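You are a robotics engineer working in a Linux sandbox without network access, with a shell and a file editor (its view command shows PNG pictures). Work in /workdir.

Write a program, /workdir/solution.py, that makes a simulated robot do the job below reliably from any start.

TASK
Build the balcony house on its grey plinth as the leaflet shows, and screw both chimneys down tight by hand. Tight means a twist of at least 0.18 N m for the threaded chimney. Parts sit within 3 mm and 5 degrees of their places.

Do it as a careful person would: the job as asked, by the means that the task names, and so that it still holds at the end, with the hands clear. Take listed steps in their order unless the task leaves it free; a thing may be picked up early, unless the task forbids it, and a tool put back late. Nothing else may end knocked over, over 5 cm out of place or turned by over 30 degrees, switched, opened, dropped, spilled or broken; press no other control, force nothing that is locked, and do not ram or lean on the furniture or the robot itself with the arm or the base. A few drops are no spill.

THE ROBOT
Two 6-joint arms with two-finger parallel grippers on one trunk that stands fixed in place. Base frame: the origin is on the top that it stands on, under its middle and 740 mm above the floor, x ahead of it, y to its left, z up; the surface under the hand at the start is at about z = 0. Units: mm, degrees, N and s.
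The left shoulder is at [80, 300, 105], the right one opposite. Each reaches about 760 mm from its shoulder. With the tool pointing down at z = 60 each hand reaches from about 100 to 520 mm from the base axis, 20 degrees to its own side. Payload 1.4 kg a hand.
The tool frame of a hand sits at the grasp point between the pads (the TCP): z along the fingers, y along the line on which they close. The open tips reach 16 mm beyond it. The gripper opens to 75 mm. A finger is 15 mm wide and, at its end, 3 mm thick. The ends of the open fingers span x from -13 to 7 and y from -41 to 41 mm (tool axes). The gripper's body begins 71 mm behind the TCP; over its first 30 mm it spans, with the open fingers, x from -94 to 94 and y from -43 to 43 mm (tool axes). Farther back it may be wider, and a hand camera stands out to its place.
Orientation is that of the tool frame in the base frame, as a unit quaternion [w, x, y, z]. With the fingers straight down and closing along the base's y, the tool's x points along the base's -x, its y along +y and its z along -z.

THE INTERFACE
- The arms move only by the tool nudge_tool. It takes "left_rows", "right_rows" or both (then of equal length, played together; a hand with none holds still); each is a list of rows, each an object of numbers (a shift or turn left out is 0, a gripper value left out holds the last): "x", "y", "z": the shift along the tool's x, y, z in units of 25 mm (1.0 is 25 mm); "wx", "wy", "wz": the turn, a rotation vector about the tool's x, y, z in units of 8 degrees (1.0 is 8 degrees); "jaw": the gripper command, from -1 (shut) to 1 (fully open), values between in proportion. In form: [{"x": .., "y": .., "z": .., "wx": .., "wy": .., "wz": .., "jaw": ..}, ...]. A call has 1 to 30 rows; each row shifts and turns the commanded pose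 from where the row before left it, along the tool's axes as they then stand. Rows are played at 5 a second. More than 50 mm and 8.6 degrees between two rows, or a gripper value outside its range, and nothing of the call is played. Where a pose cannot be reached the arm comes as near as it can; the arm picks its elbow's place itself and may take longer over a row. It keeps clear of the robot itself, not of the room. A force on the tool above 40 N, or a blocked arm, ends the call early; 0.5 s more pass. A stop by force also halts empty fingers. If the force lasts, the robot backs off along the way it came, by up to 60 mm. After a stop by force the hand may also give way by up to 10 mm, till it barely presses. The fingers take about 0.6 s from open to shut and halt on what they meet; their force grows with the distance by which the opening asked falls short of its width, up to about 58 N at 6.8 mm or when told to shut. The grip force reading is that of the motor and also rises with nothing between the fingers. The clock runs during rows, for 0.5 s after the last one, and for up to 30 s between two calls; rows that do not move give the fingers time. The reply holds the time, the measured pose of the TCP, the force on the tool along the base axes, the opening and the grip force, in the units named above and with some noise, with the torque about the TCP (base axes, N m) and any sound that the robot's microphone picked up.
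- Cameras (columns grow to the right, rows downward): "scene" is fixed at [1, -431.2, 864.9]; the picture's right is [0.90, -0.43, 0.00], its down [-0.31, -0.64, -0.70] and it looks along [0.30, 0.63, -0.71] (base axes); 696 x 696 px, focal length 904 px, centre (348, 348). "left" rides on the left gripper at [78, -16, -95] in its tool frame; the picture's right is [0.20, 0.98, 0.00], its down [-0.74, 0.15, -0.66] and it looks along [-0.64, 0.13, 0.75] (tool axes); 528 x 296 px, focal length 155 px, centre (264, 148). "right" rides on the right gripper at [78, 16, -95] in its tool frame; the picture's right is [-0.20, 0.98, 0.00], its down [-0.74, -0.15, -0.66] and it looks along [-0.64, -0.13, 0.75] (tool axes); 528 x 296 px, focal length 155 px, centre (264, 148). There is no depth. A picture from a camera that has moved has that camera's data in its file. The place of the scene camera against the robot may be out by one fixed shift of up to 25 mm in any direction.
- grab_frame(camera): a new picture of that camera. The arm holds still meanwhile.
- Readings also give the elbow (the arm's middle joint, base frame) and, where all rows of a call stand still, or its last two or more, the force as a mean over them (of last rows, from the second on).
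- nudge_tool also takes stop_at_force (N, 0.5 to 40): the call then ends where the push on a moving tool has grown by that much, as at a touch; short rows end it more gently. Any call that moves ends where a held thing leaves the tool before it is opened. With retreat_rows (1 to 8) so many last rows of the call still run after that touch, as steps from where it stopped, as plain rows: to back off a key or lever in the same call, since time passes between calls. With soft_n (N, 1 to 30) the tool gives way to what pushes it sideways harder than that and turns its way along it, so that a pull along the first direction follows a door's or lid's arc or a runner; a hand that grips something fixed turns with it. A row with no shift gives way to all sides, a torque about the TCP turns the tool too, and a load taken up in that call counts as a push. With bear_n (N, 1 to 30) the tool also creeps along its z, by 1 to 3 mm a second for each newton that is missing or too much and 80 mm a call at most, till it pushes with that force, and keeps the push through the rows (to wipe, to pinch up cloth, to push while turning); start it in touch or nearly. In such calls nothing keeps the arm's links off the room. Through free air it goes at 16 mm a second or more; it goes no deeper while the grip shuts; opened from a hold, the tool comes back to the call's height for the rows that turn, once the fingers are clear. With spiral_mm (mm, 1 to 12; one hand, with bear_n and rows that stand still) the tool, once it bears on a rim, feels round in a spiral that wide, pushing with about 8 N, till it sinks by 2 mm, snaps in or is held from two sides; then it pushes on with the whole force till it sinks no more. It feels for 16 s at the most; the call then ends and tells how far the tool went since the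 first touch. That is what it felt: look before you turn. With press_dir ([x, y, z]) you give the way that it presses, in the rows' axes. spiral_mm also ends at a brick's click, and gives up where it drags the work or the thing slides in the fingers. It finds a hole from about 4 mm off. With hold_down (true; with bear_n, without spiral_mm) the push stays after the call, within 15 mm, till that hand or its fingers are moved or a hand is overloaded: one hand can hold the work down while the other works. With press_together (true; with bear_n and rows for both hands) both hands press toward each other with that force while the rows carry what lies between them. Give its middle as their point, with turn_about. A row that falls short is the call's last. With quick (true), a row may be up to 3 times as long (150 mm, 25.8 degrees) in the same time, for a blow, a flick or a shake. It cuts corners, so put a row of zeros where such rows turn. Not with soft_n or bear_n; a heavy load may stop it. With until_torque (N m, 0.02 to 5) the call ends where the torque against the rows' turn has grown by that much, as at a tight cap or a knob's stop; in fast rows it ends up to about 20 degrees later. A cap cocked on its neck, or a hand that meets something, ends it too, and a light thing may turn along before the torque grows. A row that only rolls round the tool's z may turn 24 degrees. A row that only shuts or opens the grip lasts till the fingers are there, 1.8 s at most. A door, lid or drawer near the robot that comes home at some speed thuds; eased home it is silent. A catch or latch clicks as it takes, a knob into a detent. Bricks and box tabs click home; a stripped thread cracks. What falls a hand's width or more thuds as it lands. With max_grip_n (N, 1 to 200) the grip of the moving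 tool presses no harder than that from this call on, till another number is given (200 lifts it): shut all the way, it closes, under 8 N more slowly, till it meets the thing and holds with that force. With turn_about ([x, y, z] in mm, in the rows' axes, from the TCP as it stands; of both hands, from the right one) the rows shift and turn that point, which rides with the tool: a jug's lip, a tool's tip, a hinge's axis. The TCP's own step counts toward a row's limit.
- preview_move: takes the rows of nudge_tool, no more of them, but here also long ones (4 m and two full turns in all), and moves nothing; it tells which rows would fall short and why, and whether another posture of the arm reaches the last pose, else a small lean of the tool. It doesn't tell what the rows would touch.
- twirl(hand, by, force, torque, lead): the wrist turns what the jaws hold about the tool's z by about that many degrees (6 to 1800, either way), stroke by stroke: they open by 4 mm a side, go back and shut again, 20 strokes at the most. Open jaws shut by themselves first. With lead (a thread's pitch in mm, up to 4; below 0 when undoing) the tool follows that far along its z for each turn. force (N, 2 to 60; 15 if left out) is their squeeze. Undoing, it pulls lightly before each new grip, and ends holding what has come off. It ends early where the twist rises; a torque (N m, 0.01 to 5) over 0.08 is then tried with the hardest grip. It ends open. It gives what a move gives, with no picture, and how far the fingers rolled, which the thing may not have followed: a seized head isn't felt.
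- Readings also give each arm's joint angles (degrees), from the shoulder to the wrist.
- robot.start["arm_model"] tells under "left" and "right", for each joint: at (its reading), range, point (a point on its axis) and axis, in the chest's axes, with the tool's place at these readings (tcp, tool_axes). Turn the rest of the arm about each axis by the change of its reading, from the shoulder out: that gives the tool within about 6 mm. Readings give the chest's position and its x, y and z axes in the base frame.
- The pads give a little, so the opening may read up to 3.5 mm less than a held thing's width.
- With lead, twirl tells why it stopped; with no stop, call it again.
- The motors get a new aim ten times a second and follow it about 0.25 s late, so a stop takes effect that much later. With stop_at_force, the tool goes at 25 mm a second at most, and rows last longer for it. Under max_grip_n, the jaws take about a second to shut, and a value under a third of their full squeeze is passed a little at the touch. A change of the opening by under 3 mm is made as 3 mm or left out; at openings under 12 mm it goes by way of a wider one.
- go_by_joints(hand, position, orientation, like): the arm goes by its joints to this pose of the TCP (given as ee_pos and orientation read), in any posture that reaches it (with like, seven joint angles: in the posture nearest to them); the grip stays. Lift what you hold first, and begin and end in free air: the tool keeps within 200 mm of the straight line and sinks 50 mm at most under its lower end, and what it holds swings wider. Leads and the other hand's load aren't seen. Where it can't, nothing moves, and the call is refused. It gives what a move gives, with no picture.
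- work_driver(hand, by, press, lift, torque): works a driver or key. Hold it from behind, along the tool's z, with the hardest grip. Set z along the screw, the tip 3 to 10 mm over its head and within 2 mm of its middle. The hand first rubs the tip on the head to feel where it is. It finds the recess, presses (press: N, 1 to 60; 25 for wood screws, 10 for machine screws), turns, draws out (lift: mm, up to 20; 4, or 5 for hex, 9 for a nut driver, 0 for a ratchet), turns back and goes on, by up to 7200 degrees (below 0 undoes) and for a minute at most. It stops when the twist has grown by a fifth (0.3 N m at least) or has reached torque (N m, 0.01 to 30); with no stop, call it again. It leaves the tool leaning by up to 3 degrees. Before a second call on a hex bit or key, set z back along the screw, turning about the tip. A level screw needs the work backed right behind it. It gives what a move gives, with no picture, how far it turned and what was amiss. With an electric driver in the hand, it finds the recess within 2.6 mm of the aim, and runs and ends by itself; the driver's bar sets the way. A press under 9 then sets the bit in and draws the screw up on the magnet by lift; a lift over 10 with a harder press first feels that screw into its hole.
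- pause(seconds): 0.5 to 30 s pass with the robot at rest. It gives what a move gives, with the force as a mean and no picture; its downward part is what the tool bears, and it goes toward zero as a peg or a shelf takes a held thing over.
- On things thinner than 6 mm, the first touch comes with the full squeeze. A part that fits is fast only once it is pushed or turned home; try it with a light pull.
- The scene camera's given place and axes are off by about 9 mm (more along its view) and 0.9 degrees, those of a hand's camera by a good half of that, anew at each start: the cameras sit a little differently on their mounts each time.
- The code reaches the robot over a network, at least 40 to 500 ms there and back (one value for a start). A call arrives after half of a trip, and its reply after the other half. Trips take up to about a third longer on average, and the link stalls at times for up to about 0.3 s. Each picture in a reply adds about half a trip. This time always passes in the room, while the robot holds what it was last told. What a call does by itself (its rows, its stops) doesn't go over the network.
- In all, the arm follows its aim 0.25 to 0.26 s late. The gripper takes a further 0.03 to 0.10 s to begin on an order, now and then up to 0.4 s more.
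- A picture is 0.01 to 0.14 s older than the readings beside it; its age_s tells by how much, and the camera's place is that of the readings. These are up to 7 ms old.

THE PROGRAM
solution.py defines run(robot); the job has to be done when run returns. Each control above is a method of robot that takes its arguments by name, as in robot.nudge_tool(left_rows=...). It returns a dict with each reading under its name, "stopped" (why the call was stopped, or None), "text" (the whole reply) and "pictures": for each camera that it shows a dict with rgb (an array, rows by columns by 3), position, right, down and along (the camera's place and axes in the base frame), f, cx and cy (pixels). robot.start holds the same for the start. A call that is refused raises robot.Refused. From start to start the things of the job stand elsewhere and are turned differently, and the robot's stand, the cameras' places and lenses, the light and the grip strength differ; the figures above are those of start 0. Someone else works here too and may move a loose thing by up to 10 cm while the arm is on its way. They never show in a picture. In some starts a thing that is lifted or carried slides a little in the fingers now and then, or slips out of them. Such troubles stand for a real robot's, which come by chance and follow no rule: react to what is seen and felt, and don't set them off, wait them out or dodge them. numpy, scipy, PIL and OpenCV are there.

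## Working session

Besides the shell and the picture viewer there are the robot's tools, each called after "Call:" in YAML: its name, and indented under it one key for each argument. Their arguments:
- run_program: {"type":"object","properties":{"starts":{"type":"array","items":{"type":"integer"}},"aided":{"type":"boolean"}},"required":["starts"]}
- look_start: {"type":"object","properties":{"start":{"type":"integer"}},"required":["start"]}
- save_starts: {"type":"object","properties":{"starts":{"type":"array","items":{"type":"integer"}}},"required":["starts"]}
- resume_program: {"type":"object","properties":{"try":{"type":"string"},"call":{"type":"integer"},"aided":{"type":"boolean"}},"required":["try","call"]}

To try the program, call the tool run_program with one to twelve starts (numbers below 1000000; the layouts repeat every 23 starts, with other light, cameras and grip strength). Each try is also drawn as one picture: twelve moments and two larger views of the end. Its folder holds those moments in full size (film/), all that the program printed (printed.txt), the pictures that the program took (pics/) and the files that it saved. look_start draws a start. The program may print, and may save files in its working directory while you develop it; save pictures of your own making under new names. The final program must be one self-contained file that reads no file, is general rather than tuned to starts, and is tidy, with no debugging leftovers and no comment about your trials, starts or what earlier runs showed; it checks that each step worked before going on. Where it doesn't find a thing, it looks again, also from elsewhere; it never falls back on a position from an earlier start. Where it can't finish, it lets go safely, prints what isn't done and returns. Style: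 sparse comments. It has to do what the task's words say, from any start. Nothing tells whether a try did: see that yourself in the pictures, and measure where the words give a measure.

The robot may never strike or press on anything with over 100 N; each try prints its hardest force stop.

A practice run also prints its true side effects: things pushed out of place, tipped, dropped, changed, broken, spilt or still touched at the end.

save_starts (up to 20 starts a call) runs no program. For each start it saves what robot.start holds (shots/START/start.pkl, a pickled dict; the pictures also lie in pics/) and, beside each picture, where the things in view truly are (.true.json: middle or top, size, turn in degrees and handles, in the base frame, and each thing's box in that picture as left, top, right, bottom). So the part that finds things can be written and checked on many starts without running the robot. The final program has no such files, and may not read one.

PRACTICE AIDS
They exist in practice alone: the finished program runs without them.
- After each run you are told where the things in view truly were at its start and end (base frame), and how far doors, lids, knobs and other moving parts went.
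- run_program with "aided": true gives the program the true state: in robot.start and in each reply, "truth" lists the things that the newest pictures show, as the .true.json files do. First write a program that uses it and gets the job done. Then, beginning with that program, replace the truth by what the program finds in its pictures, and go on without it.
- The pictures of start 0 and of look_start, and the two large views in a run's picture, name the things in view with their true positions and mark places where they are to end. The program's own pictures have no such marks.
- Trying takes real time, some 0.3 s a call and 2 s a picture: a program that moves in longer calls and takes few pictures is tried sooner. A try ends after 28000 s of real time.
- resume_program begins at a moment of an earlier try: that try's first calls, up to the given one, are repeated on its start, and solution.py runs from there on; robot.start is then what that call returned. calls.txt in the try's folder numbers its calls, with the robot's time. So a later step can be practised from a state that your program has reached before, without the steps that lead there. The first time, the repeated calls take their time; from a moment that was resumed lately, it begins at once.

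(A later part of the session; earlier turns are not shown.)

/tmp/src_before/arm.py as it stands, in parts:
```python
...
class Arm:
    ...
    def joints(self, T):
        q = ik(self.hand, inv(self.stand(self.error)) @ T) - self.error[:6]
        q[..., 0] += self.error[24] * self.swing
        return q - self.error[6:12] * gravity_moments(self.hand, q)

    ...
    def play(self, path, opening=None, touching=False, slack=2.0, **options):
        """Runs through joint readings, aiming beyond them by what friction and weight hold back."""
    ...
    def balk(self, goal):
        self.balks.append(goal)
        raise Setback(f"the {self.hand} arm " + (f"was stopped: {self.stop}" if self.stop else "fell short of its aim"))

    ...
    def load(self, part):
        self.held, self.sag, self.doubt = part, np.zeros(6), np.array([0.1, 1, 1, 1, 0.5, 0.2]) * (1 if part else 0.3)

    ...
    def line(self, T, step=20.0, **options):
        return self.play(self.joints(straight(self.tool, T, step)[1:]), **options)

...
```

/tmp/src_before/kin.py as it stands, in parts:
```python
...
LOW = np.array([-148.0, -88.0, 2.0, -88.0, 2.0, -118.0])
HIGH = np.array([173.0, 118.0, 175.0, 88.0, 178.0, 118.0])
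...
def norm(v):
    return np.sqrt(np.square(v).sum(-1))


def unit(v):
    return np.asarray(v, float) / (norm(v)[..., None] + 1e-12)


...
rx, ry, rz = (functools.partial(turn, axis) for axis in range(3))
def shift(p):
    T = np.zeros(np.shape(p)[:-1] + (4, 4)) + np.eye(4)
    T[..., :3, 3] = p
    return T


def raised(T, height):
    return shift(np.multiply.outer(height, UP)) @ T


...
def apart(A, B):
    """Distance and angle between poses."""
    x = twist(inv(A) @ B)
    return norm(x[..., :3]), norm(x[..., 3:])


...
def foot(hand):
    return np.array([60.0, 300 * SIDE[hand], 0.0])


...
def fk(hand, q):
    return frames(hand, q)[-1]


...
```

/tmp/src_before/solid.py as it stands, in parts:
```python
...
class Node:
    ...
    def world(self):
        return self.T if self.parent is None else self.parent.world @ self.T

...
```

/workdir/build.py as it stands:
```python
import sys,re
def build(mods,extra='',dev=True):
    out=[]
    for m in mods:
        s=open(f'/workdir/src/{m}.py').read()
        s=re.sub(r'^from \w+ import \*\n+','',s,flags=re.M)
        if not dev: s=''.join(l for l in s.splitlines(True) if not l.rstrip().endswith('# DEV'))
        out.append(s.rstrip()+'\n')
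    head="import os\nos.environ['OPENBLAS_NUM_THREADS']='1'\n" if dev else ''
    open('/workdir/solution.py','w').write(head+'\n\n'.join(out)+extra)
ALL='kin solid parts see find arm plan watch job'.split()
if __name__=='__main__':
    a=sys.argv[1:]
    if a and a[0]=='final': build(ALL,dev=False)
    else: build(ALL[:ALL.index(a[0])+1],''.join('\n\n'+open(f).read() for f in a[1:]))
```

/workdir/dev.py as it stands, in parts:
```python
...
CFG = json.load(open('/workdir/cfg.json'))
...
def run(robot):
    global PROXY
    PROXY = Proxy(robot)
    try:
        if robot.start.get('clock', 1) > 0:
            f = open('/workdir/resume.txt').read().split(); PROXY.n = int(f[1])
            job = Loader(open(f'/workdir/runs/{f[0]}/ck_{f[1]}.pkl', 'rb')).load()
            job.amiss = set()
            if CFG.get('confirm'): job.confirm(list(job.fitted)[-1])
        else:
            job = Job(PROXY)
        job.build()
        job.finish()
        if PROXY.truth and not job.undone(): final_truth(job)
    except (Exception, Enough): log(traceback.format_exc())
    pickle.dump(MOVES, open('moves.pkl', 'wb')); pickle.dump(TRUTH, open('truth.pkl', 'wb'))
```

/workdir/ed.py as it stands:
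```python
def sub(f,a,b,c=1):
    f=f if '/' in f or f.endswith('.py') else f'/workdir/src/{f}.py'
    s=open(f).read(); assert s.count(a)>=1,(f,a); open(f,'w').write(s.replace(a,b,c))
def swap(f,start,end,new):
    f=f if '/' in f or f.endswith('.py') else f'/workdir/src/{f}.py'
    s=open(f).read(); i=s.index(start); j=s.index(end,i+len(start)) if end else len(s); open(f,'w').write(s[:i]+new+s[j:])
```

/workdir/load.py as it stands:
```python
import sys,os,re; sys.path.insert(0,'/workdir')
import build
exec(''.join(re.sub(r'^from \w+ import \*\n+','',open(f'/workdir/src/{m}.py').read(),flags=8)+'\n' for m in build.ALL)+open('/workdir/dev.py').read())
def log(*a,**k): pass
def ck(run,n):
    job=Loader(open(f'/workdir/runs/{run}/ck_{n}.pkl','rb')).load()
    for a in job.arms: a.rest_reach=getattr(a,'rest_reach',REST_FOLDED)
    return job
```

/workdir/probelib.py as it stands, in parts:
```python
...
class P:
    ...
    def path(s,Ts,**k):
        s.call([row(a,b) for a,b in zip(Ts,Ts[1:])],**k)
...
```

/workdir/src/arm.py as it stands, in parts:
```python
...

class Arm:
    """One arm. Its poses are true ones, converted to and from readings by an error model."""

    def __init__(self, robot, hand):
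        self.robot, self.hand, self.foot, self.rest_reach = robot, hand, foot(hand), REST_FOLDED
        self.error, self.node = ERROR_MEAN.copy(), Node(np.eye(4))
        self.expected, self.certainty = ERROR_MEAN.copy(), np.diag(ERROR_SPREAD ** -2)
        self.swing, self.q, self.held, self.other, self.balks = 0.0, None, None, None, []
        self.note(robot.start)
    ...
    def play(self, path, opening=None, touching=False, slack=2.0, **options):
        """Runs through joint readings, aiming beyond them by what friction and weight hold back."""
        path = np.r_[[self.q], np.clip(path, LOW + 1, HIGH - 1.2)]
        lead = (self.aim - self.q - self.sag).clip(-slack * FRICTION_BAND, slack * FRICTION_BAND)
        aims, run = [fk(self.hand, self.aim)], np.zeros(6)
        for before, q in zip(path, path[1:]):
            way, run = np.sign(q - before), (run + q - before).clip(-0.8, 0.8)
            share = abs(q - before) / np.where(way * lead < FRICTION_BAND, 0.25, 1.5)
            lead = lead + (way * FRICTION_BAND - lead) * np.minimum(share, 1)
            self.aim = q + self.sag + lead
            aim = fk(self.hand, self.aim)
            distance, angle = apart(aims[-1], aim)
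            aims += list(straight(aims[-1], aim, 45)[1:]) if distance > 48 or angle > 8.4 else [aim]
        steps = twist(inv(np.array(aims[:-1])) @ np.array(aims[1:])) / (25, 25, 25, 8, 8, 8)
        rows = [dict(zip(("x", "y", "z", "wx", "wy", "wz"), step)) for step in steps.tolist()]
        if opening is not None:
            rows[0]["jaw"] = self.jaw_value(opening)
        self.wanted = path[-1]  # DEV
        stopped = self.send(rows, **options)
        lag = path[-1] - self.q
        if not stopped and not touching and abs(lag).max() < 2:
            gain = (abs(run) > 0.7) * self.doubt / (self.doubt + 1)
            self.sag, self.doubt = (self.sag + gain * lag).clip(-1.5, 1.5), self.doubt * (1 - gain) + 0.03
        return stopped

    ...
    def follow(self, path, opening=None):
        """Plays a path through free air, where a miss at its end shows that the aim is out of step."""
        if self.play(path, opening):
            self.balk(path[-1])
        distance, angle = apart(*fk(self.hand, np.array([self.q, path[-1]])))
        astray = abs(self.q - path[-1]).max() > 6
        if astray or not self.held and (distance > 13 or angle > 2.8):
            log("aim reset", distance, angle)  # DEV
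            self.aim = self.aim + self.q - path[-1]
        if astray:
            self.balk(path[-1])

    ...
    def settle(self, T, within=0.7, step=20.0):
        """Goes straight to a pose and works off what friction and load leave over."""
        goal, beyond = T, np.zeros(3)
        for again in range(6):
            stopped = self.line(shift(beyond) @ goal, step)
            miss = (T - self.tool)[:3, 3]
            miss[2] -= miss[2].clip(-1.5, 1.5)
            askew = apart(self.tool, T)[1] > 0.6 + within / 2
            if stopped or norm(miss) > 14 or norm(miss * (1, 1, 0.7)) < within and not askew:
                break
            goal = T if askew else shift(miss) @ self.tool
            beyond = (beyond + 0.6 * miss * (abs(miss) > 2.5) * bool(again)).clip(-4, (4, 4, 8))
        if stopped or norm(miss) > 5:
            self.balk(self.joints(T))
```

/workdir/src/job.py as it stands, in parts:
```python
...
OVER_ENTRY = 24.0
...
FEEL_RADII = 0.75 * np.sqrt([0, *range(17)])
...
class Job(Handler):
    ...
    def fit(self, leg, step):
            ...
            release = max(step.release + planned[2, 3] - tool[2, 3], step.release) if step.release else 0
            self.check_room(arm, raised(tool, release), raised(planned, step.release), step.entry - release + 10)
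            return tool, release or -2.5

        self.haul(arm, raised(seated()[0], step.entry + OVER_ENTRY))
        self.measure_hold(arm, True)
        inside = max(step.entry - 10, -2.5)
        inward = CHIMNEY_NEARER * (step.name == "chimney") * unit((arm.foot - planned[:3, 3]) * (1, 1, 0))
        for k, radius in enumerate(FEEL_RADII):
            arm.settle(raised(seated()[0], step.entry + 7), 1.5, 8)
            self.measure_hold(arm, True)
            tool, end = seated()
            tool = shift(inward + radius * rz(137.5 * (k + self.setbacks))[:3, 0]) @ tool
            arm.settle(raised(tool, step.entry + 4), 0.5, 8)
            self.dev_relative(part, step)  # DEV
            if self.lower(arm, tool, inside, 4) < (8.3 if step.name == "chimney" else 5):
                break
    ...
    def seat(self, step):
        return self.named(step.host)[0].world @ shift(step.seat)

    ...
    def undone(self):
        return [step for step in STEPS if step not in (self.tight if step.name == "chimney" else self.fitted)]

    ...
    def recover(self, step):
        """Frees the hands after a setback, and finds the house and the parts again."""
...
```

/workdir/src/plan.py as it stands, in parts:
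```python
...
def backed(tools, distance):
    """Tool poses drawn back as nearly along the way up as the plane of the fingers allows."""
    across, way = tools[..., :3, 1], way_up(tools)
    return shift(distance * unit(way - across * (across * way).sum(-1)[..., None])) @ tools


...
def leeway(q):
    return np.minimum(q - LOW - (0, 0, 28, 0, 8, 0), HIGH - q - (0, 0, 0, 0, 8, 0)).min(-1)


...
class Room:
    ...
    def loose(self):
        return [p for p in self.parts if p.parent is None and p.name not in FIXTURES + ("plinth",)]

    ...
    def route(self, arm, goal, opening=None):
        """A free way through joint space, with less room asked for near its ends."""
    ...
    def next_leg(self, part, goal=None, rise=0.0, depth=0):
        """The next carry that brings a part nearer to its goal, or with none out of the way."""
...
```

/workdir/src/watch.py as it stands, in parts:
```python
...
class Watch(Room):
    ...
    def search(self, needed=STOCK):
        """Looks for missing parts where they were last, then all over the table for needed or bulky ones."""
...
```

```bash
cd /workdir && sed -n 330,580p src/plan.py
```

```text
                i, cost, least = (x[alive & (least > 0)] for x in (i, cost, least))
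            if len(i):
                among_clutter = -gaps(apply_all(flat[i], centres[bulky]), radii[bulky], self.clutter(), 0)
                costs[i] = cost + 8 / (least + 2) + 15 * (flat[i, 2, 2] + 0.55).clip(0) + 0.7 * among_clutter
        return costs.reshape(tools.shape[:-2])

    def low_route(self, arm, goal, droop):
        """A way that keeps the held part level and near the free table, so that it can't fall far."""
        load, obstacles, ends = carried(arm, droop), self.obstacles(arm), np.array([arm.tool, goal])
        points, D = apply_all(ends, load), goal @ inv(arm.tool)
        (here, there), lows = points.mean(1) * (1, 1, 0), points[..., 2].min(1)
        levels = np.sort(np.r_[lows, np.arange(CARRY_HEIGHT, 285, 28)])
        swivel = math.degrees(math.atan2(D[1, 0] - D[0, 1], D[0, 0] + D[1, 1]))
        tilt = rotvec((rz(-swivel) @ D)[:3, :3])
        for yaw in (swivel, swivel - math.copysign(360, swivel)):
            last = int(max(norm(there - here) / 30, math.hypot(yaw, norm(tilt)) / 7.5)) + 2
            cells = np.intp(lattice(range(last + 1), range(-6, 7), range(len(levels)))).reshape(-1, 3)
            share = cells[:, :1] / last
            tools = rz(yaw * share[:, 0]) @ turned_about(0 * UP, tilt * share) @ arm.tool
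            wanted = here + share * (there - here) + 28 * cells[:, 1:2] * unit(np.cross(UP, there - here))
            tools[:, :3, 3] = wanted - tools[:, :3, :3] @ load.mean(0)
            tools[:, 2, 3] = levels[cells[:, 2]] - (tools[:, 2, :3] @ load.T).min(1)
            q = arm.joints(tools)
            column = (cells[:, 0] % last == 0) & (cells[:, 1] == 0)
            cells, tools, q, column = (x[column | (leeway(q) > 0)] for x in (cells, tools, q, column))
            first, final = (norm(cells - (k * last, 0, levels.searchsorted(lows[k]))).argmin() for k in (0, 1))
            free = self.clearance(arm, q, arm.width, obstacles + self.clutter(), 4, load) > 7
            free[column] = (self.clearance(arm, q[column], arm.width, obstacles) > -2) & (leeway(q[column]) > -4)
            cost = 1 + levels[cells[:, 2]].clip(0, 160) / 25 + 4 * (1 - gaps(apply_all(tools, load), 0, obstacles, 32).clip(0) / 32) * 3
            a, b = cKDTree(cells).query_pairs(1.8, output_type="ndarray").T
            jump = abs(q[a] - q[b]).max(1)
            length = (np.maximum(norm(tools[a, :3, 3] - tools[b, :3, 3]), 4 * jump) + 1) * (cost[a] + cost[b])
            for _ in range(8):
                open_ = free[a] & free[b] & (jump < 30)
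                graph = coo_matrix((length[open_], (a[open_], b[open_])), (len(q), len(q)))
                onward, nodes = dijkstra(graph, False, final, True)[1], [first]
                while onward[nodes[-1]] >= 0:
                    nodes.append(onward[nodes[-1]])
                if nodes[-1] != final:
                    break
                hops = np.array([nodes[:-1], nodes[1:]])
                tight = self.clearance(arm, q[hops].mean(0), arm.width, obstacles, 0, load) < 5
                hit = hops[tight & ~column[hops]]
                if not len(hit):
                    return np.concatenate([between(arm, *q[hop], 42, 8.2)[1:] for hop in hops.T] + [q[[final]]])
                free[hit] = False
        log("no low route")  # DEV
        return self.route(arm, arm.joints(goal))

    def route(self, arm, goal, opening=None):
        """A free way through joint space, with less room asked for near its ends."""
        obstacles, opening, load, ground = self.obstacles(arm), max(arm.width, opening or 0), carried(arm), self.unknown_height

        def room(q):
            return self.clearances(arm, q, opening, obstacles, ground, load)

        def free(a, b):
            q = between(arm, a, b, 14, 6)
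            need = (at_ends[:, None] - 1.5 + 0.6 * norm(q[:, None] - ends)).min(2).clip(None, AMPLE - 0.1)
            return (room(q) >= need).all()

        ends = np.array([arm.q, goal])
        at_ends = room(ends)
        trees, link = ([[ends[0]]], [[ends[1]]]), list(ends) if free(*ends) else None
        for k in range(0 if link else 500):
            mine, theirs = trees[k % 2], trees[1 - k % 2]
            branch = mine[RANDOM.integers(len(mine))]
            step = (RANDOM.normal(size=6) * (0.6, 0.6, 0.7, 0.9, 0.6, 1) - (0, 0.5, 0.4, 0, 0, 0)) * min(9 + k / 2, 30)
            via = (branch[-1] + step + (theirs[0][0] - branch[-1]) * RANDOM.uniform(0, 1, 6) ** 2)
            via = via.clip(np.maximum(LOW, (-120, -45, 30, -80, 10, -180)), HIGH - (2, 2, 2, 4, 10, 4))
            if room(via[None]).min() < AMPLE - 0.1 or not free(branch[-1], via):
                continue
            mine.append(branch + [via])
            near = sorted(theirs, key=lambda b: norm(b[-1] - via) + 15 * len(b))[:3]
            joined = next((mine[-1] + b[::-1] for b in near if free(via, b[-1])), None)
            if joined:
                link = joined[::-1] if k % 2 else joined
                break
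        if link is None:
            raise Setback(f"no free way for the {arm.hand} arm")
        for k in range(len(link) - 2, 0, -1):
            if free(link[k - 1], link[k + 1]):
                del link[k]
        return np.concatenate([between(arm, a, b, 34, 8) for a, b in zip(link, link[1:])] + [ends[1:]])[1:]

    def travel(self, arm, goal, opening=None):
        arm.follow(self.route(arm, goal, opening), opening)

    def park(self, arm):
        if abs(arm.q - rest_joints(arm)).max() > 5:
            self.travel(arm, rest_joints(arm))

    def use(self, arm):
        self.park(arm.other)
        return arm

    def free_places(self, part, count, spare):
        """Random places on the kit's strip with room all round: where to let go, where the part then rests, costs."""
        ways = [(T, T) for T in rests(part.name)[:None if spare else 1]]
        for T, rest in TIPPED.get(part.name, []) * spare:
            edge, rest = part.shape.corners[apply(T, part.shape.corners)[:, 2].argmin()], on_table(part.name, rest)
            ways += [(shift(apply(rest, edge) + 5 * UP) @ T @ shift(-edge), rest)] * 2
        ways = RANDOM.choice(np.array(ways), 1500)
        xy = RANDOM.uniform(*self.strip, (len(ways), 2))
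        poses = (shift(np.c_[xy, np.zeros(len(xy))]) @ rz(RANDOM.uniform(0, 360, len(xy))))[:, None] @ ways
        luck = RANDOM.uniform(0, 15, len(poses))
        for k, stop in enumerate(self.chains.pop(part.name, [])):
            poses[k], luck[k] = stop[:2], 99
        points = apply_all(poses[:, 1], skin(part.name))
        tippy = (points[..., 2].max(1) / np.ptp(part.shape.corners, axis=0).min() - 1.6).clip(0)
        gap = gaps(points, 0, self.things([part]) + self.reserved + FEET, 30)
        gap *= ((points[..., :2] > self.strip[0]) & (points[..., :2] < self.strip[1])).all((1, 2))
        best = np.argsort(-gap - luck)
        best = best[gap[best] > 12][:count]
        return poses[best, 0], poses[best, 1], ((30 - gap) / 6 + tippy)[best]

    def reach_costs(self, name, poses, obstacles, rise=TABLE_RISE, spare=False, ways=SQUARELY):
        """Costs by pose, arm, grasp and way of taking that grasp."""
        tools, openings, costs = takes(name, spare, ways)
        tools, top = poses[..., None, None, :, :] @ tools, apply_all(poses, SHAPES[name].corners)[..., 2].max(-1)
        costs = np.where(top[..., None, None] - tools[..., 2, 3] < TABLE_RISE - 35, costs, np.inf)
        return np.stack([costs + self.strain(arm, tools, openings, obstacles, rise) for arm in self.arms], -3)

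    def blocker(self, part, pose, **how):
        """A loose part that keeps the hands from a pose."""
        near = sorted((p for p in self.loose() if p is not part), key=lambda p: norm(p.middle - pose[:3, 3]))
        for k, other in enumerate(near[:7]):
            if self.reach_costs(part.name, pose, self.things([part] + near[:k + 1]), **how).min() < np.inf:
                return other
        raise Stuck(part) if pose is part.T else Setback(f"neither hand can get at the place of the {part.name}")

    def next_leg(self, part, goal=None, rise=0.0, depth=0):
        """The next carry that brings a part nearer to its goal, or with none out of the way."""
        obstacles = self.things([part])
        if depth > 3:
            raise Setback(f"the {part.name} is hemmed in")
        if goal is not None and self.reach_costs(part.name, goal, obstacles, rise).min() == np.inf:
            return self.next_leg(self.blocker(part, goal, rise=rise), depth=depth + 1)
        for spare, ways in itertools.product((False, True)[part.upset:], (SQUARELY, ANYHOW)):
            start = self.reach_costs(part.name, part.world, obstacles, spare=spare, ways=ways)
            leg = start.min() < np.inf and self.first_leg(part, goal, rise, spare, ways, start)
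            if leg:
                return leg
        return self.next_leg(self.blocker(part, part.T, spare=True, ways=ANYHOW), depth=depth + 1)

    def first_leg(self, part, goal, rise, spare, ways, start):
        """Tries ever more places to change the grasp at, till a short chain of carries is found."""
        reach = functools.partial(self.reach_costs, part.name, obstacles=self.things([part]), spare=spare)
        count = np.clip((9000 if spare else 2500) * len(ways) // start[0].size, 6, 60)
        start = start + RANDOM.uniform(0, 2 * min(self.setbacks, 4), start.shape)
        stops = [Stop(part.world, part.world, np.inf, np.inf, start, start)]
        if goal is not None:
            arrive = reach(goal, rise=rise)
            arrive[self.arms.index(self.builder().other)] += 10
            stops.append(Stop(goal, goal, 0, 0, arrive, arrive))
        for batch in range(14):
            arrive, leave = (np.array([getattr(s, way).min(2).ravel() for s in stops]) for way in ("arrive", "leave"))
            legs = np.array([(arrive + row).min(1) for row in leave]) + LEG_COST + [s.cost for s in stops]
            to_go = np.array([s.to_go for s in stops])
            for _ in range(4):
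                to_go = np.minimum(to_go, (legs + to_go).min(1))
            if to_go[0] < LEG_COST * (2.1 + 0.6 * batch if batch < 13 else 99):
                onward = (legs + to_go).argmin(1)
                n = onward[0]
                self.chains[part.name] = [stops[k] for k in (onward[n], onward[onward[n]]) if k > 1]
                (tools, widths, _), (tool, opening, _) = grasps(part.name, spare), takes(part.name, spare, ways)
                a, g = divmod((leave[0] + arrive[n]).argmin(), len(tools))
                k, twin = start[a, g].argmin(), twins(part.name)[stops[n].arrive[a, g].argmin()]
                self.dbg = batch, to_go[0], k % len(ways), spare  # DEV
                return Leg(part, self.arms[a], tool[g, k], opening[g, k], tools[g], widths[g],
                           stops[n].place, stops[n].rest, twin, stops[n].place is goal)
            places, rested, costs = self.free_places(part, count, spare)
            for place, rest, cost, arrive in zip(places, rested, costs, reach(places)):
                leave = arrive if np.allclose(place, rest) else reach(rest)
                stops.append(Stop(place, rest, cost, 8 * LEG_COST * (goal is not None) + 8 * (rest[2, 2] < 0.9), arrive, leave))
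        return None

    def plan_shove(self, part):
        """A push through a part's middle with the shut fingertips: the arm, its first pose and the slide."""
        points, others, n = apply(part.world, skin(part.name)), self.things([part]), 700
        slides = rz(RANDOM.uniform(0, 360, n))[:, :3, 0] * RANDOM.uniform(25, 110, (n, 1))
        room = np.array([gaps(points + share * slides[:, None], 0, others + FEET, 60) for share in np.linspace(0, 1, 9)])
        ends = (part.middle + slides)[:, :2]
        from_house = gaps((part.middle + slides)[:, None], 0, hulls("plinth", self.plinth.world), 90)
        gain = room[-1] / 3 + from_house / 5 - norm(slides) / 20 - norm(ends - ends.clip(*self.strip)) / 3
        keep = np.nonzero((room > min(room[0, 0], 4) - 1.5).all(0))[0]
        keep, tries = RANDOM.choice(keep, 9000 * bool(len(keep))), []
        slides, ways = slides[keep], unit(slides[keep])
        hand, radii = hand_points("left", 0)
        tools = turned_about(0 * UP, RANDOM.uniform(-50, 50, (len(keep), 3)) * (1, 1, 0)) @ rz(
            RANDOM.uniform(0, 360, len(keep))) @ ry(180) @ shift(-14 * UP)
        back = ((part.middle - points) @ ways.T).max(0) + RANDOM.uniform(-8, 14, len(keep))
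        tools = shift((part.middle - back[:, None] * ways) * (1, 1, 0)) @ tools
        tools = raised(tools, points[:, 2].min() + 1 - (apply_all(tools, hand)[..., 2] - radii).min(1))
        for arm in self.arms:
            cost = self.strain(arm, tools, 0, self.things(), TABLE_RISE) - gain[keep]
            for share in (1, 0.75, 0.5, 0.25):
                i = np.nonzero(cost < np.inf)[0]
                cost[i] += self.strain(arm, shift(share * slides[i]) @ tools[i], 0, others, TABLE_RISE * (share == 1)) / 4
            tries += [(cost[i], arm, tools[i], slides[i]) for i in np.argsort(cost)[:1] if cost[i] < np.inf]
        if not tries:
            raise Setback(f"neither hand can get at the {part.name}, even to push it")
        return min(tries, key=lambda t: t[0])[1:]

    def builder(self):
        return min(self.arms, key=lambda arm: norm(arm.foot - self.plinth.middle))

    def handy(self, plinth, slack):
        out = plinth.world[:3, 3] - self.builder().foot
        skew = abs(wrap(heading(plinth.world[:, 1]) - heading(out)))
        return abs(skew - SITE_SKEW) < slack and abs(norm(out) - SITE_DISTANCE) < 35 + 2 * slack

    def shuts_in(self, site, without):
        """Whether a house on that site would keep the hands from a part."""
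        house = hulls("plinth", site) + [(site @ shift((0, 15, 140)), np.array([85, 57, 50]), 0)]
        near = [p for p in self.loose() if p not in without and norm(p.middle - site[:3, 3]) < 220]
        return any(self.reach_costs(p.name, p.world, self.things([p, *without]) + house, spare=p.upset, ways=ANYHOW).min() > 12
                   for p in sorted(near, key=lambda p: norm(p.middle - site[:3, 3])))

    def plan_drag(self, plinth):
        """A way to slide the plinth to a handy pose that disturbs few parts."""
        arm, here, n = self.builder(), plinth.world, 1500
        bearing = heading(here[:3, 3] - arm.foot) + RANDOM.normal(0, 10, n)
        distance, skew = SITE_DISTANCE + RANDOM.uniform(-40, 35, n), SITE_SKEW * RANDOM.choice(BOTH, n)
        slide = arm.foot + rz(bearing)[:, :3, 0] * distance[:, None] - here[:3, 3]
        swivel, share = wrap(bearing + skew - heading(here[:, 1])), np.linspace(0, 1, 13)
        bulge = RANDOM.normal(size=(n, 1, 3)) * (15, 15, 0) * np.sin(np.pi * share)[:, None]
        paths = shift(slide[:, None] * share[:, None] + bulge) @ here @ rz(
            swivel[:, None] * share ** RANDOM.uniform(1, 2, (n, 1)))
        cost = abs(swivel) / 40 + (norm(slide) + norm(bulge).max(1) + distance) / 80
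        movable = [p for p in self.loose() if not p.racked]
        for part in self.parts:
            if part is not plinth and part.parent is None:
                gap, at_first = sweep_gaps(paths[:, 1:], part), sweep_gaps(paths[:1, :1], part)[0]
                cost += (3 if part in movable else 100) * (gap < min(9, at_first - 1)) - gap / 30
        tools, widths, grasp_costs = grasps("plinth")
        for _ in range(60):
            path = paths[cost.argmin()]
            cost += 50 * (apart(path[-1], paths[:, -1]) < np.array([[12], [20]])).all(0)
            gone = [p for p in movable if sweep_gaps(path[None, 1:], p)[0] < 9]
            obstacles, opening = self.things([plinth, *gone]), opening_for(widths)
            total = grasp_costs + np.max([
                self.strain(arm, T @ tools, opening, obstacles + hulls("plinth", T), TABLE_RISE * (k in (0, len(path) - 1)))
                for k, T in enumerate(path)], 0)
            if total.min() < np.inf and not self.shuts_in(path[-1], [plinth, *gone]):
                return Drag(arm, tools[total.argmin()], widths[total.argmin()], path)
        raise Setback("found no way to turn the plinth")
```

```bash
cd /workdir && cat > t8.py <<'EOF'
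exec(open('/workdir/load.py').read())
job=ck('033_start111',280)
step=job.undone()[0]; part=[p for p in job.loose() if p.name==step.name][0]; seat=job.seat(step)
print(job.setbacks, part.middle)
leg=job.next_leg(part, raised(seat, step.release), step.entry - step.release + OVER_ENTRY)
arm=leg.arm
for h in (0,27,53,80):
    q=arm.joints(backed(part.world@leg.take,h)); print(h,q,leeway(q))
g=arm.joints(backed(part.world@leg.take,80))
p=job.route(arm,g,leg.opening); print(arm.q); print(p[-3:])
EOF
python t8.py; sed -n '/^def ik/,/^def /p' src/kin.py
```

```text
0 [158.18   6.23  36.04]
0 [  46.79   15.07  111.35   63.58   34.42 -104.32] 13.675380019005402
27 [  46.71   13.11  107.34   69.66   34.43 -104.46] 13.544005478933784
53 [  46.64   11.78  102.9    75.53   34.44 -104.58] 12.469877830967604
80 [  46.57   10.99   97.66   81.66   34.46 -104.71] 6.338972240063498
[ 80.64  17.97  81.81  86.14 102.66 115.52]
[[  47.83   11.24   97.08   81.83   36.98  -96.56]
 [  46.57   10.99   97.66   81.66   34.46 -104.71]
 [  46.57   10.99   97.66   81.66   34.46 -104.71]]
def ik(hand, T):
    """Joint angles for tool poses; where one is out of reach the elbow comes out straight."""
    s = SIDE[hand]
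    w = T[..., :3, 3] - T[..., :3, :3] @ HAND - foot(hand) - 105 * UP
    R = rz(-heading(w)) @ T
    pitch = np.arctan2(R[..., 0, 2], R[..., 2, 2]) % (2 * np.pi)
    swing = -np.degrees(np.arcsin(R[..., 1, 2].clip(-1, 1)))
    roll = heading((rx(-swing) @ ry(-np.degrees(pitch)) @ R)[..., 0])
    r = norm(w[..., :2]) - 20 - WRIST * np.sin(pitch)
    z = w[..., 2] - WRIST * np.cos(pitch)
    bend = np.arccos(((r * r + z * z - UPPER ** 2 - FORE ** 2) / (2 * UPPER * FORE)).clip(-1, 1))
    q1 = np.degrees(np.arctan2(r, z) - np.arctan2(FORE * np.sin(bend), UPPER + FORE * np.cos(bend)))
    q2 = np.degrees(bend) + FORE_BEND
    return np.stack([-s * heading(w), q1, q2, np.degrees(pitch) - q1 - q2, 90 - s * swing, -s * roll], -1)


def gravity_moments(hand, q):
```

```bash
cd /workdir && cat > e6.py <<'EOF'
from ed import *
sub('arm','''        if self.play(path, opening):
            self.balk(path[-1])
''','''        if self.play(path, opening) or abs(in_range(path[-1]) - path[-1]).max() > 6:
            self.balk(path[-1])
''')
sub('arm','''        distance, angle = apart(*fk(self.hand, np.array([self.q, path[-1]])))
        astray = abs(self.q - path[-1]).max() > 6
''','''        end = in_range(path[-1])
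        distance, angle = apart(*fk(self.hand, np.array([self.q, end])))
        astray = abs(self.q - end).max() > 6
''')
sub('arm','''self.aim = self.aim + self.q - path[-1]
        if astray:
            self.balk(path[-1])''','''self.aim = self.aim + self.q - end
        if astray:
            self.balk(end)''')
sub('arm','np.clip(path, LOW + 1, HIGH - 1.2)','in_range(path)')
sub('arm','''class Arm:''','''def in_range(q):
    return np.clip(q, LOW + 1, HIGH - 1.2)


class Arm:''')
sub('arm','abs(lag).max() < 2:','abs(lag).max() < (3.5 if self.held else 2):')
sub('arm','(self.sag + gain * lag).clip(-1.5, 1.5)','(self.sag + gain * lag).clip(-2.2, 2.2)')
swap('arm','        for again in range(6):','            goal = T if askew','''        for again in range(10):
            stopped = self.line(shift(beyond) @ goal, step)
            miss, within = (T - self.tool)[:3, 3], within + 0.6 * (again > 3)
            miss[2] -= miss[2].clip(-1.5, 1.5)
            askew = apart(self.tool, T)[1] > 0.6 + within / 2
            if stopped or norm(miss) > 14 or norm(miss * (1, 1, 0.7)) < within and not askew:
                break
''')
EOF
python e6.py; cat > t_depth.py <<'EOF'
import glob,re,numpy as np,collections,sys,pickle
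exec(open('load.py').read())
num=r'-?\d+\.?\d*(?:e-?\d+)?'
F=lambda s:np.array([float(x) for x in re.findall(num,s)])
for NAME_ in sys.argv[1].split(','):
  R=[]
  for f in sorted(sum([glob.glob(f'runs/{r}*/log.txt') for r in sys.argv[2:]],[])):
    L=open(f).read().splitlines(); name=None
    for i,l in enumerate(L):
        m=re.search(r'\] LEG (.*?) (left|right) (\S+) .* lean (\S+)',l)
        if m: name,hand,lean=m[1],m[2],float(m[4]); k=0; first=None
        if name!=NAME_: continue
        if '] hold '+name in l:
            h=F(l.split(name)[1])[:6]
            if first is None: first=h-F(L[i-1].split('[')[1])[:6]; h1=h
        if 'TRUE rel' in l and i+1<len(L) and '] lower' in L[i+1] and 'lower' not in L[i-1] and k==0:
            t=F(l.split('TRUE rel')[1]); e=F(l.split('est')[1]); p=F(l.split('plinth')[1]); k+=1
            Rm=rz(p[3])[:2,:2]; out=unit((p[:3]-foot(hand))[:2]); B=np.array([out,[-out[1],out[0]]])
            W=ry(180-lean)[:3,:3]
            R.append((*(B@Rm@(t[:2]-e[:2])),(W@(h-first)[:3])[0],(W@(h1-first)[:3])[0],(W@first[:3])[0],lean))
            if NAME_=='chimney' and abs(R[-1][0])>1.8: print(f[5:-8],np.array(R[-1]))
  R=np.array(R); R=R[abs(R[:,2])<4]
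  print(NAME_,len(R),'true-est out',R[:,0].mean().round(2),R[:,0].std().round(2),'side',R[:,1].std().round(2),'| change',R[:,2].mean().round(2),R[:,2].std().round(2),'corr',np.corrcoef(R[:,0],R[:,2])[0,1].round(2))
  for a in (0.5,1): print('  undo',a,(R[:,0]+a*R[:,2]).mean().round(2),(R[:,0]+a*R[:,2]).std().round(2))
EOF
python t_depth.py chimney,baluster,door,shutter,handrail,roof 019 020 023 027 030 033
```

```text
019_start29 [ 1.83  0.58 -0.16 -0.58 -0.15 42.  ]
019_start40 [ 2.16  1.5  -0.69 -0.04  0.26 42.  ]
023_start78 [ 2.09  0.25 -1.08 -0.52  0.79 49.  ]
033_start115 [-2.12  2.09  0.41 -0.67  1.52 42.  ]
033_start116 [ 3.53 -0.2  -1.93 -1.09  0.69 42.  ]
033_start116 [ 2.99  1.43 -1.28 -0.73 -0.53 42.  ]
chimney 77 true-est out 0.54 0.97 side 0.85 | change -0.37 1.05 corr -0.16
  undo 0.5 0.35 1.03
  undo 1 0.17 1.31
baluster 163 true-est out -0.46 0.83 side 0.8 | change 0.14 0.9 corr -0.11
  undo 0.5 -0.39 0.9
  undo 1 -0.32 1.15
door 56 true-est out -0.26 0.52 side 0.83 | change -0.34 0.84 corr -0.25
  undo 0.5 -0.43 0.58
  undo 1 -0.6 0.87
shutter 86 true-est out -0.24 0.69 side 0.93 | change 0.06 0.92 corr -0.42
  undo 0.5 -0.2 0.65
  undo 1 -0.17 0.89
handrail 42 true-est out -0.72 4.75 side 2.99 | change 0.25 1.06 corr 0.44
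  undo 0.5 -0.59 5.01
  undo 1 -0.46 5.3
roof 40 true-est out 0.28 0.77 side 1.17 | change 1.23 0.96 corr -0.11
  undo 0.5 0.89 0.86
  undo 1 1.51 1.16
```

```bash
cd /workdir && python - <<'EOF'
from ed import *
sub('job','for k, radius in enumerate(FEEL_RADII):','for k, radius in enumerate(FEEL_RADII * (1 + self.setbacks % 3 / 4)):')
EOF
echo '{"clock":4000,"steps":2}' > cfg.json; echo "033_start120 223" > resume.txt; python - <<'EOF'
from ed import *
sub('/workdir/dev.py',"            job.amiss = set()\n","            job.amiss = set()\n            if CFG.get('recover'): job.recover(job.undone()[0])\n")
EOF
echo '{"clock":4000,"steps":2,"recover":1}' > cfg.json; python build.py job dev.py
```

```text
(no output)
```

Call:
resume_program:
  try: "033_start120"
  call: 223
  aided: true

```text
start 120: the program ran to its end; ended at 502 s after 92 calls; force stops 0; side effects: none; picture: runs/034_start120/film.png
truly, at the start (base frame, mm): house plinth middle [399.0, 206.0, 106.0], turned -90.0 degrees; ground storey middle [177.0, 405.0, 35.0], turned 67.0 degrees; balcony floor middle [348.0, 408.0, 9.0], turned 168.0 degrees; upper storey middle [291.0, 575.0, 36.0], turned 108.0 degrees; tiled roof middle [400.0, 605.0, 18.0], turned -90.0 degrees; house door middle [430.0, -5.0, 38.0], turned -90.0 degrees; balcony shutter middle [430.0, 53.0, 38.0], turned -90.0 degrees; balcony shutter middle [430.0, -63.0, 38.0], turned -90.0 degrees; baluster middle [478.0, 345.0, 20.0], turned -97.0 degrees; baluster middle [485.0, 85.0, 20.0], turned 100.0 degrees; baluster middle [251.0, 52.0, 20.0], turned 115.0 degrees; baluster middle [268.0, 171.0, 20.0], turned 40.0 degrees; handrail middle [504.0, 606.0, 6.0], turned -92.0 degrees; threaded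 chimney middle [181.0, 117.0, 15.0], turned 76.0 degrees; threaded chimney middle [292.0, 95.0, 15.0], turned 17.0 degrees; bus bumper middle [407.0, -286.0, 7.0], turned -90.0 degrees
truly, at the end (base frame, mm): house plinth middle [389.0, 206.0, 106.0], turned -49.0 degrees; ground storey middle [410.0, 223.0, 55.0], turned -50.0 degrees; balcony floor middle [348.0, 408.0, 9.0], turned 168.0 degrees; upper storey middle [291.0, 575.0, 36.0], turned 108.0 degrees; tiled roof middle [400.0, 605.0, 18.0], turned -90.0 degrees; house door middle [398.0, 213.0, 57.0], turned -50.0 degrees; balcony shutter middle [430.0, 53.0, 38.0], turned -90.0 degrees; balcony shutter middle [430.0, -63.0, 38.0], turned -90.0 degrees; baluster middle [485.0, 85.0, 20.0], turned 100.0 degrees; baluster middle [251.0, 52.0, 20.0], turned 115.0 degrees; baluster middle [268.0, 171.0, 20.0], turned 40.0 degrees; handrail middle [504.0, 606.0, 6.0], turned -92.0 degrees; threaded chimney middle [181.0, 117.0, 15.0], turned 76.0 degrees; threaded chimney middle [292.0, 95.0, 15.0], turned 17.0 degrees; leaflet middle [627.0, 238.0, 133.0], turned -87.0 degrees; wheel set middle [225.0, -288.0, 20.0], turned -90.0 degrees
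```

```bash
cd /workdir && grep -v "still moving\|hold try" runs/034_start120/log.txt | cut -c1-200 | head -30; echo '{"clock":4000}' > cfg.json; python build.py job dev.py
```

```text
[240 403s cpu1] house [ 0.23  0.64  0.34 -0.   -0.06 -0.08] [0.83] [array([0.49, 1.36]), array([0., 0.]), array([0., 0.]), array([0., 0.]), array([0., 0.]), array([  0.83, 321.53])]
     reading ground storey [array([16.37,  0.72]), array([9.28, 0.41]), array([9.66, 0.38]), array([15.03,  0.76]), array([10.87,  0.46]), array([9.45, 0.42]), array([8.33, 0.34]), array([11.33,  0.55
     paint lead -0.81
     locate ground storey [0.94 0.91 0.9  0.88] [(0.76, array([109., 630.,  35.]))]
[240 403s cpu4] sighted ground storey 0.76 [108.79 630.05  34.78] [ 0. -0.  1.]
     reading ground storey [array([23.06,  0.73]), array([10.41,  0.35]), array([10.47,  0.31]), array([21.62,  0.8 ]), array([14.36,  0.46]), array([9.96, 0.33]), array([8.52, 0.26]), array([14.74,  
     paint lead -1.19
     reading ground storey [array([21.63,  0.8 ]), array([12.29,  0.37]), array([11.07,  0.37]), array([23.02,  0.73]), array([14.79,  0.53]), array([9.32, 0.28]), array([10.83,  0.36]), array([14.29,
     paint lead -1.17
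     locate ground storey [1.1  1.09 1.08 1.01] [(0.8, array([109., 630.,  35.])), (0.8, array([109., 630.,  35.]))]
     reading ground storey [array([21.67,  0.81]), array([11.77,  0.36]), array([10.68,  0.36]), array([23.01,  0.73]), array([14.86,  0.53]), array([8.93, 0.27]), array([10.17,  0.34]), array([14.28,
     paint lead -1.18
[249 419s cpu11] located ground storey 0.8 [109.24 630.24  35.02] [ 0. -0.  1.] 0.0 0
[249 419s cpu11] searched [ 70.07 661.83  25.  ] []
[249 419s cpu11] LEG ground storey left final pinch [-54.     1.65  40.  ] lean 42.0 [ 0.   19.13  0.    0.  ]
[252 429s cpu11] refind ground storey [ 0.03  0.16  0.01 -0.01 -0.03  0.01] [0.88 0.84] [  0.88   0.98 146.08]
[254 430s cpu11] refind ground storey [ 0.06 -0.2   0.05 -0.02 -0.04 -0.01] [0.89] [  0.89   0.96 169.63]
[256 433s cpu11] at grasp [0.39 0.34 0.09 0.12 0.11 0.46] [-0.    0.48  0.19]
[257 434s cpu11] shut 42.8 43.3 [-0.19 -0.32 -0.6 ]
[259 436s cpu11] hold ground storey [ 1.25 -0.1  -0.92 -0.25 -0.23 -0.26] [4.2] [array([  0.9 , 172.35])]
[259 436s cpu11] no low route
[263 448s cpu12] house [ 0.14 -1.78  0.03 -0.    0.03  0.02] [0.82] [array([0.8 , 5.09]), array([  0.82, 305.18])]
[263 448s cpu12] hold ground storey [ 4.83  0.16  3.92 -0.3  -1.96 -0.07] [2.74 3.55] [array([  0.85, 136.1 ]), array([  0.84, 359.45])]
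[271 453s cpu12] house [ 0.6   0.25 -0.14  0.07  0.03  0.05] [0.84] [array([ 0.91, 17.24]), array([  0.83, 302.39])]
[271 453s cpu12] hold ground storey [ 4.84  0.25  4.01 -0.39 -1.92 -0.19] [3.9] [array([  0.87, 146.87]), array([  0.85, 333.32])]
[276 458s cpu12]    TRUE rel [ -0.17  -1.45 193.3 ] 0.0 tilt 0 est [ -0.13  -0.38 194.33] [-0.55  0.18 -0.06] plinth [389.0, 206.0, 106.0] -50.0
[277 460s cpu12] lower 182.3 [-0.67 -0.3   0.29] [-0.1  -0.1   0.09] [ 0.9  1.1 -0.7]
[278 461s cpu12] lower 145.34 [-0.84 -0.07 -0.43] [-0.22 -0.09 -0.03] [ 1.6  0.5 -0.7]
[279 463s cpu12] lower 108.38 [-0.54  0.49 -0.43] [ 0.07 -0.07  0.27] [ 0.3  1.3 -2.6]
[280 464s cpu12] lower 71.42 [-0.87  0.1  -0.85] [0.08 0.16 0.08] [ 0.5  0.5 -1.1]
```

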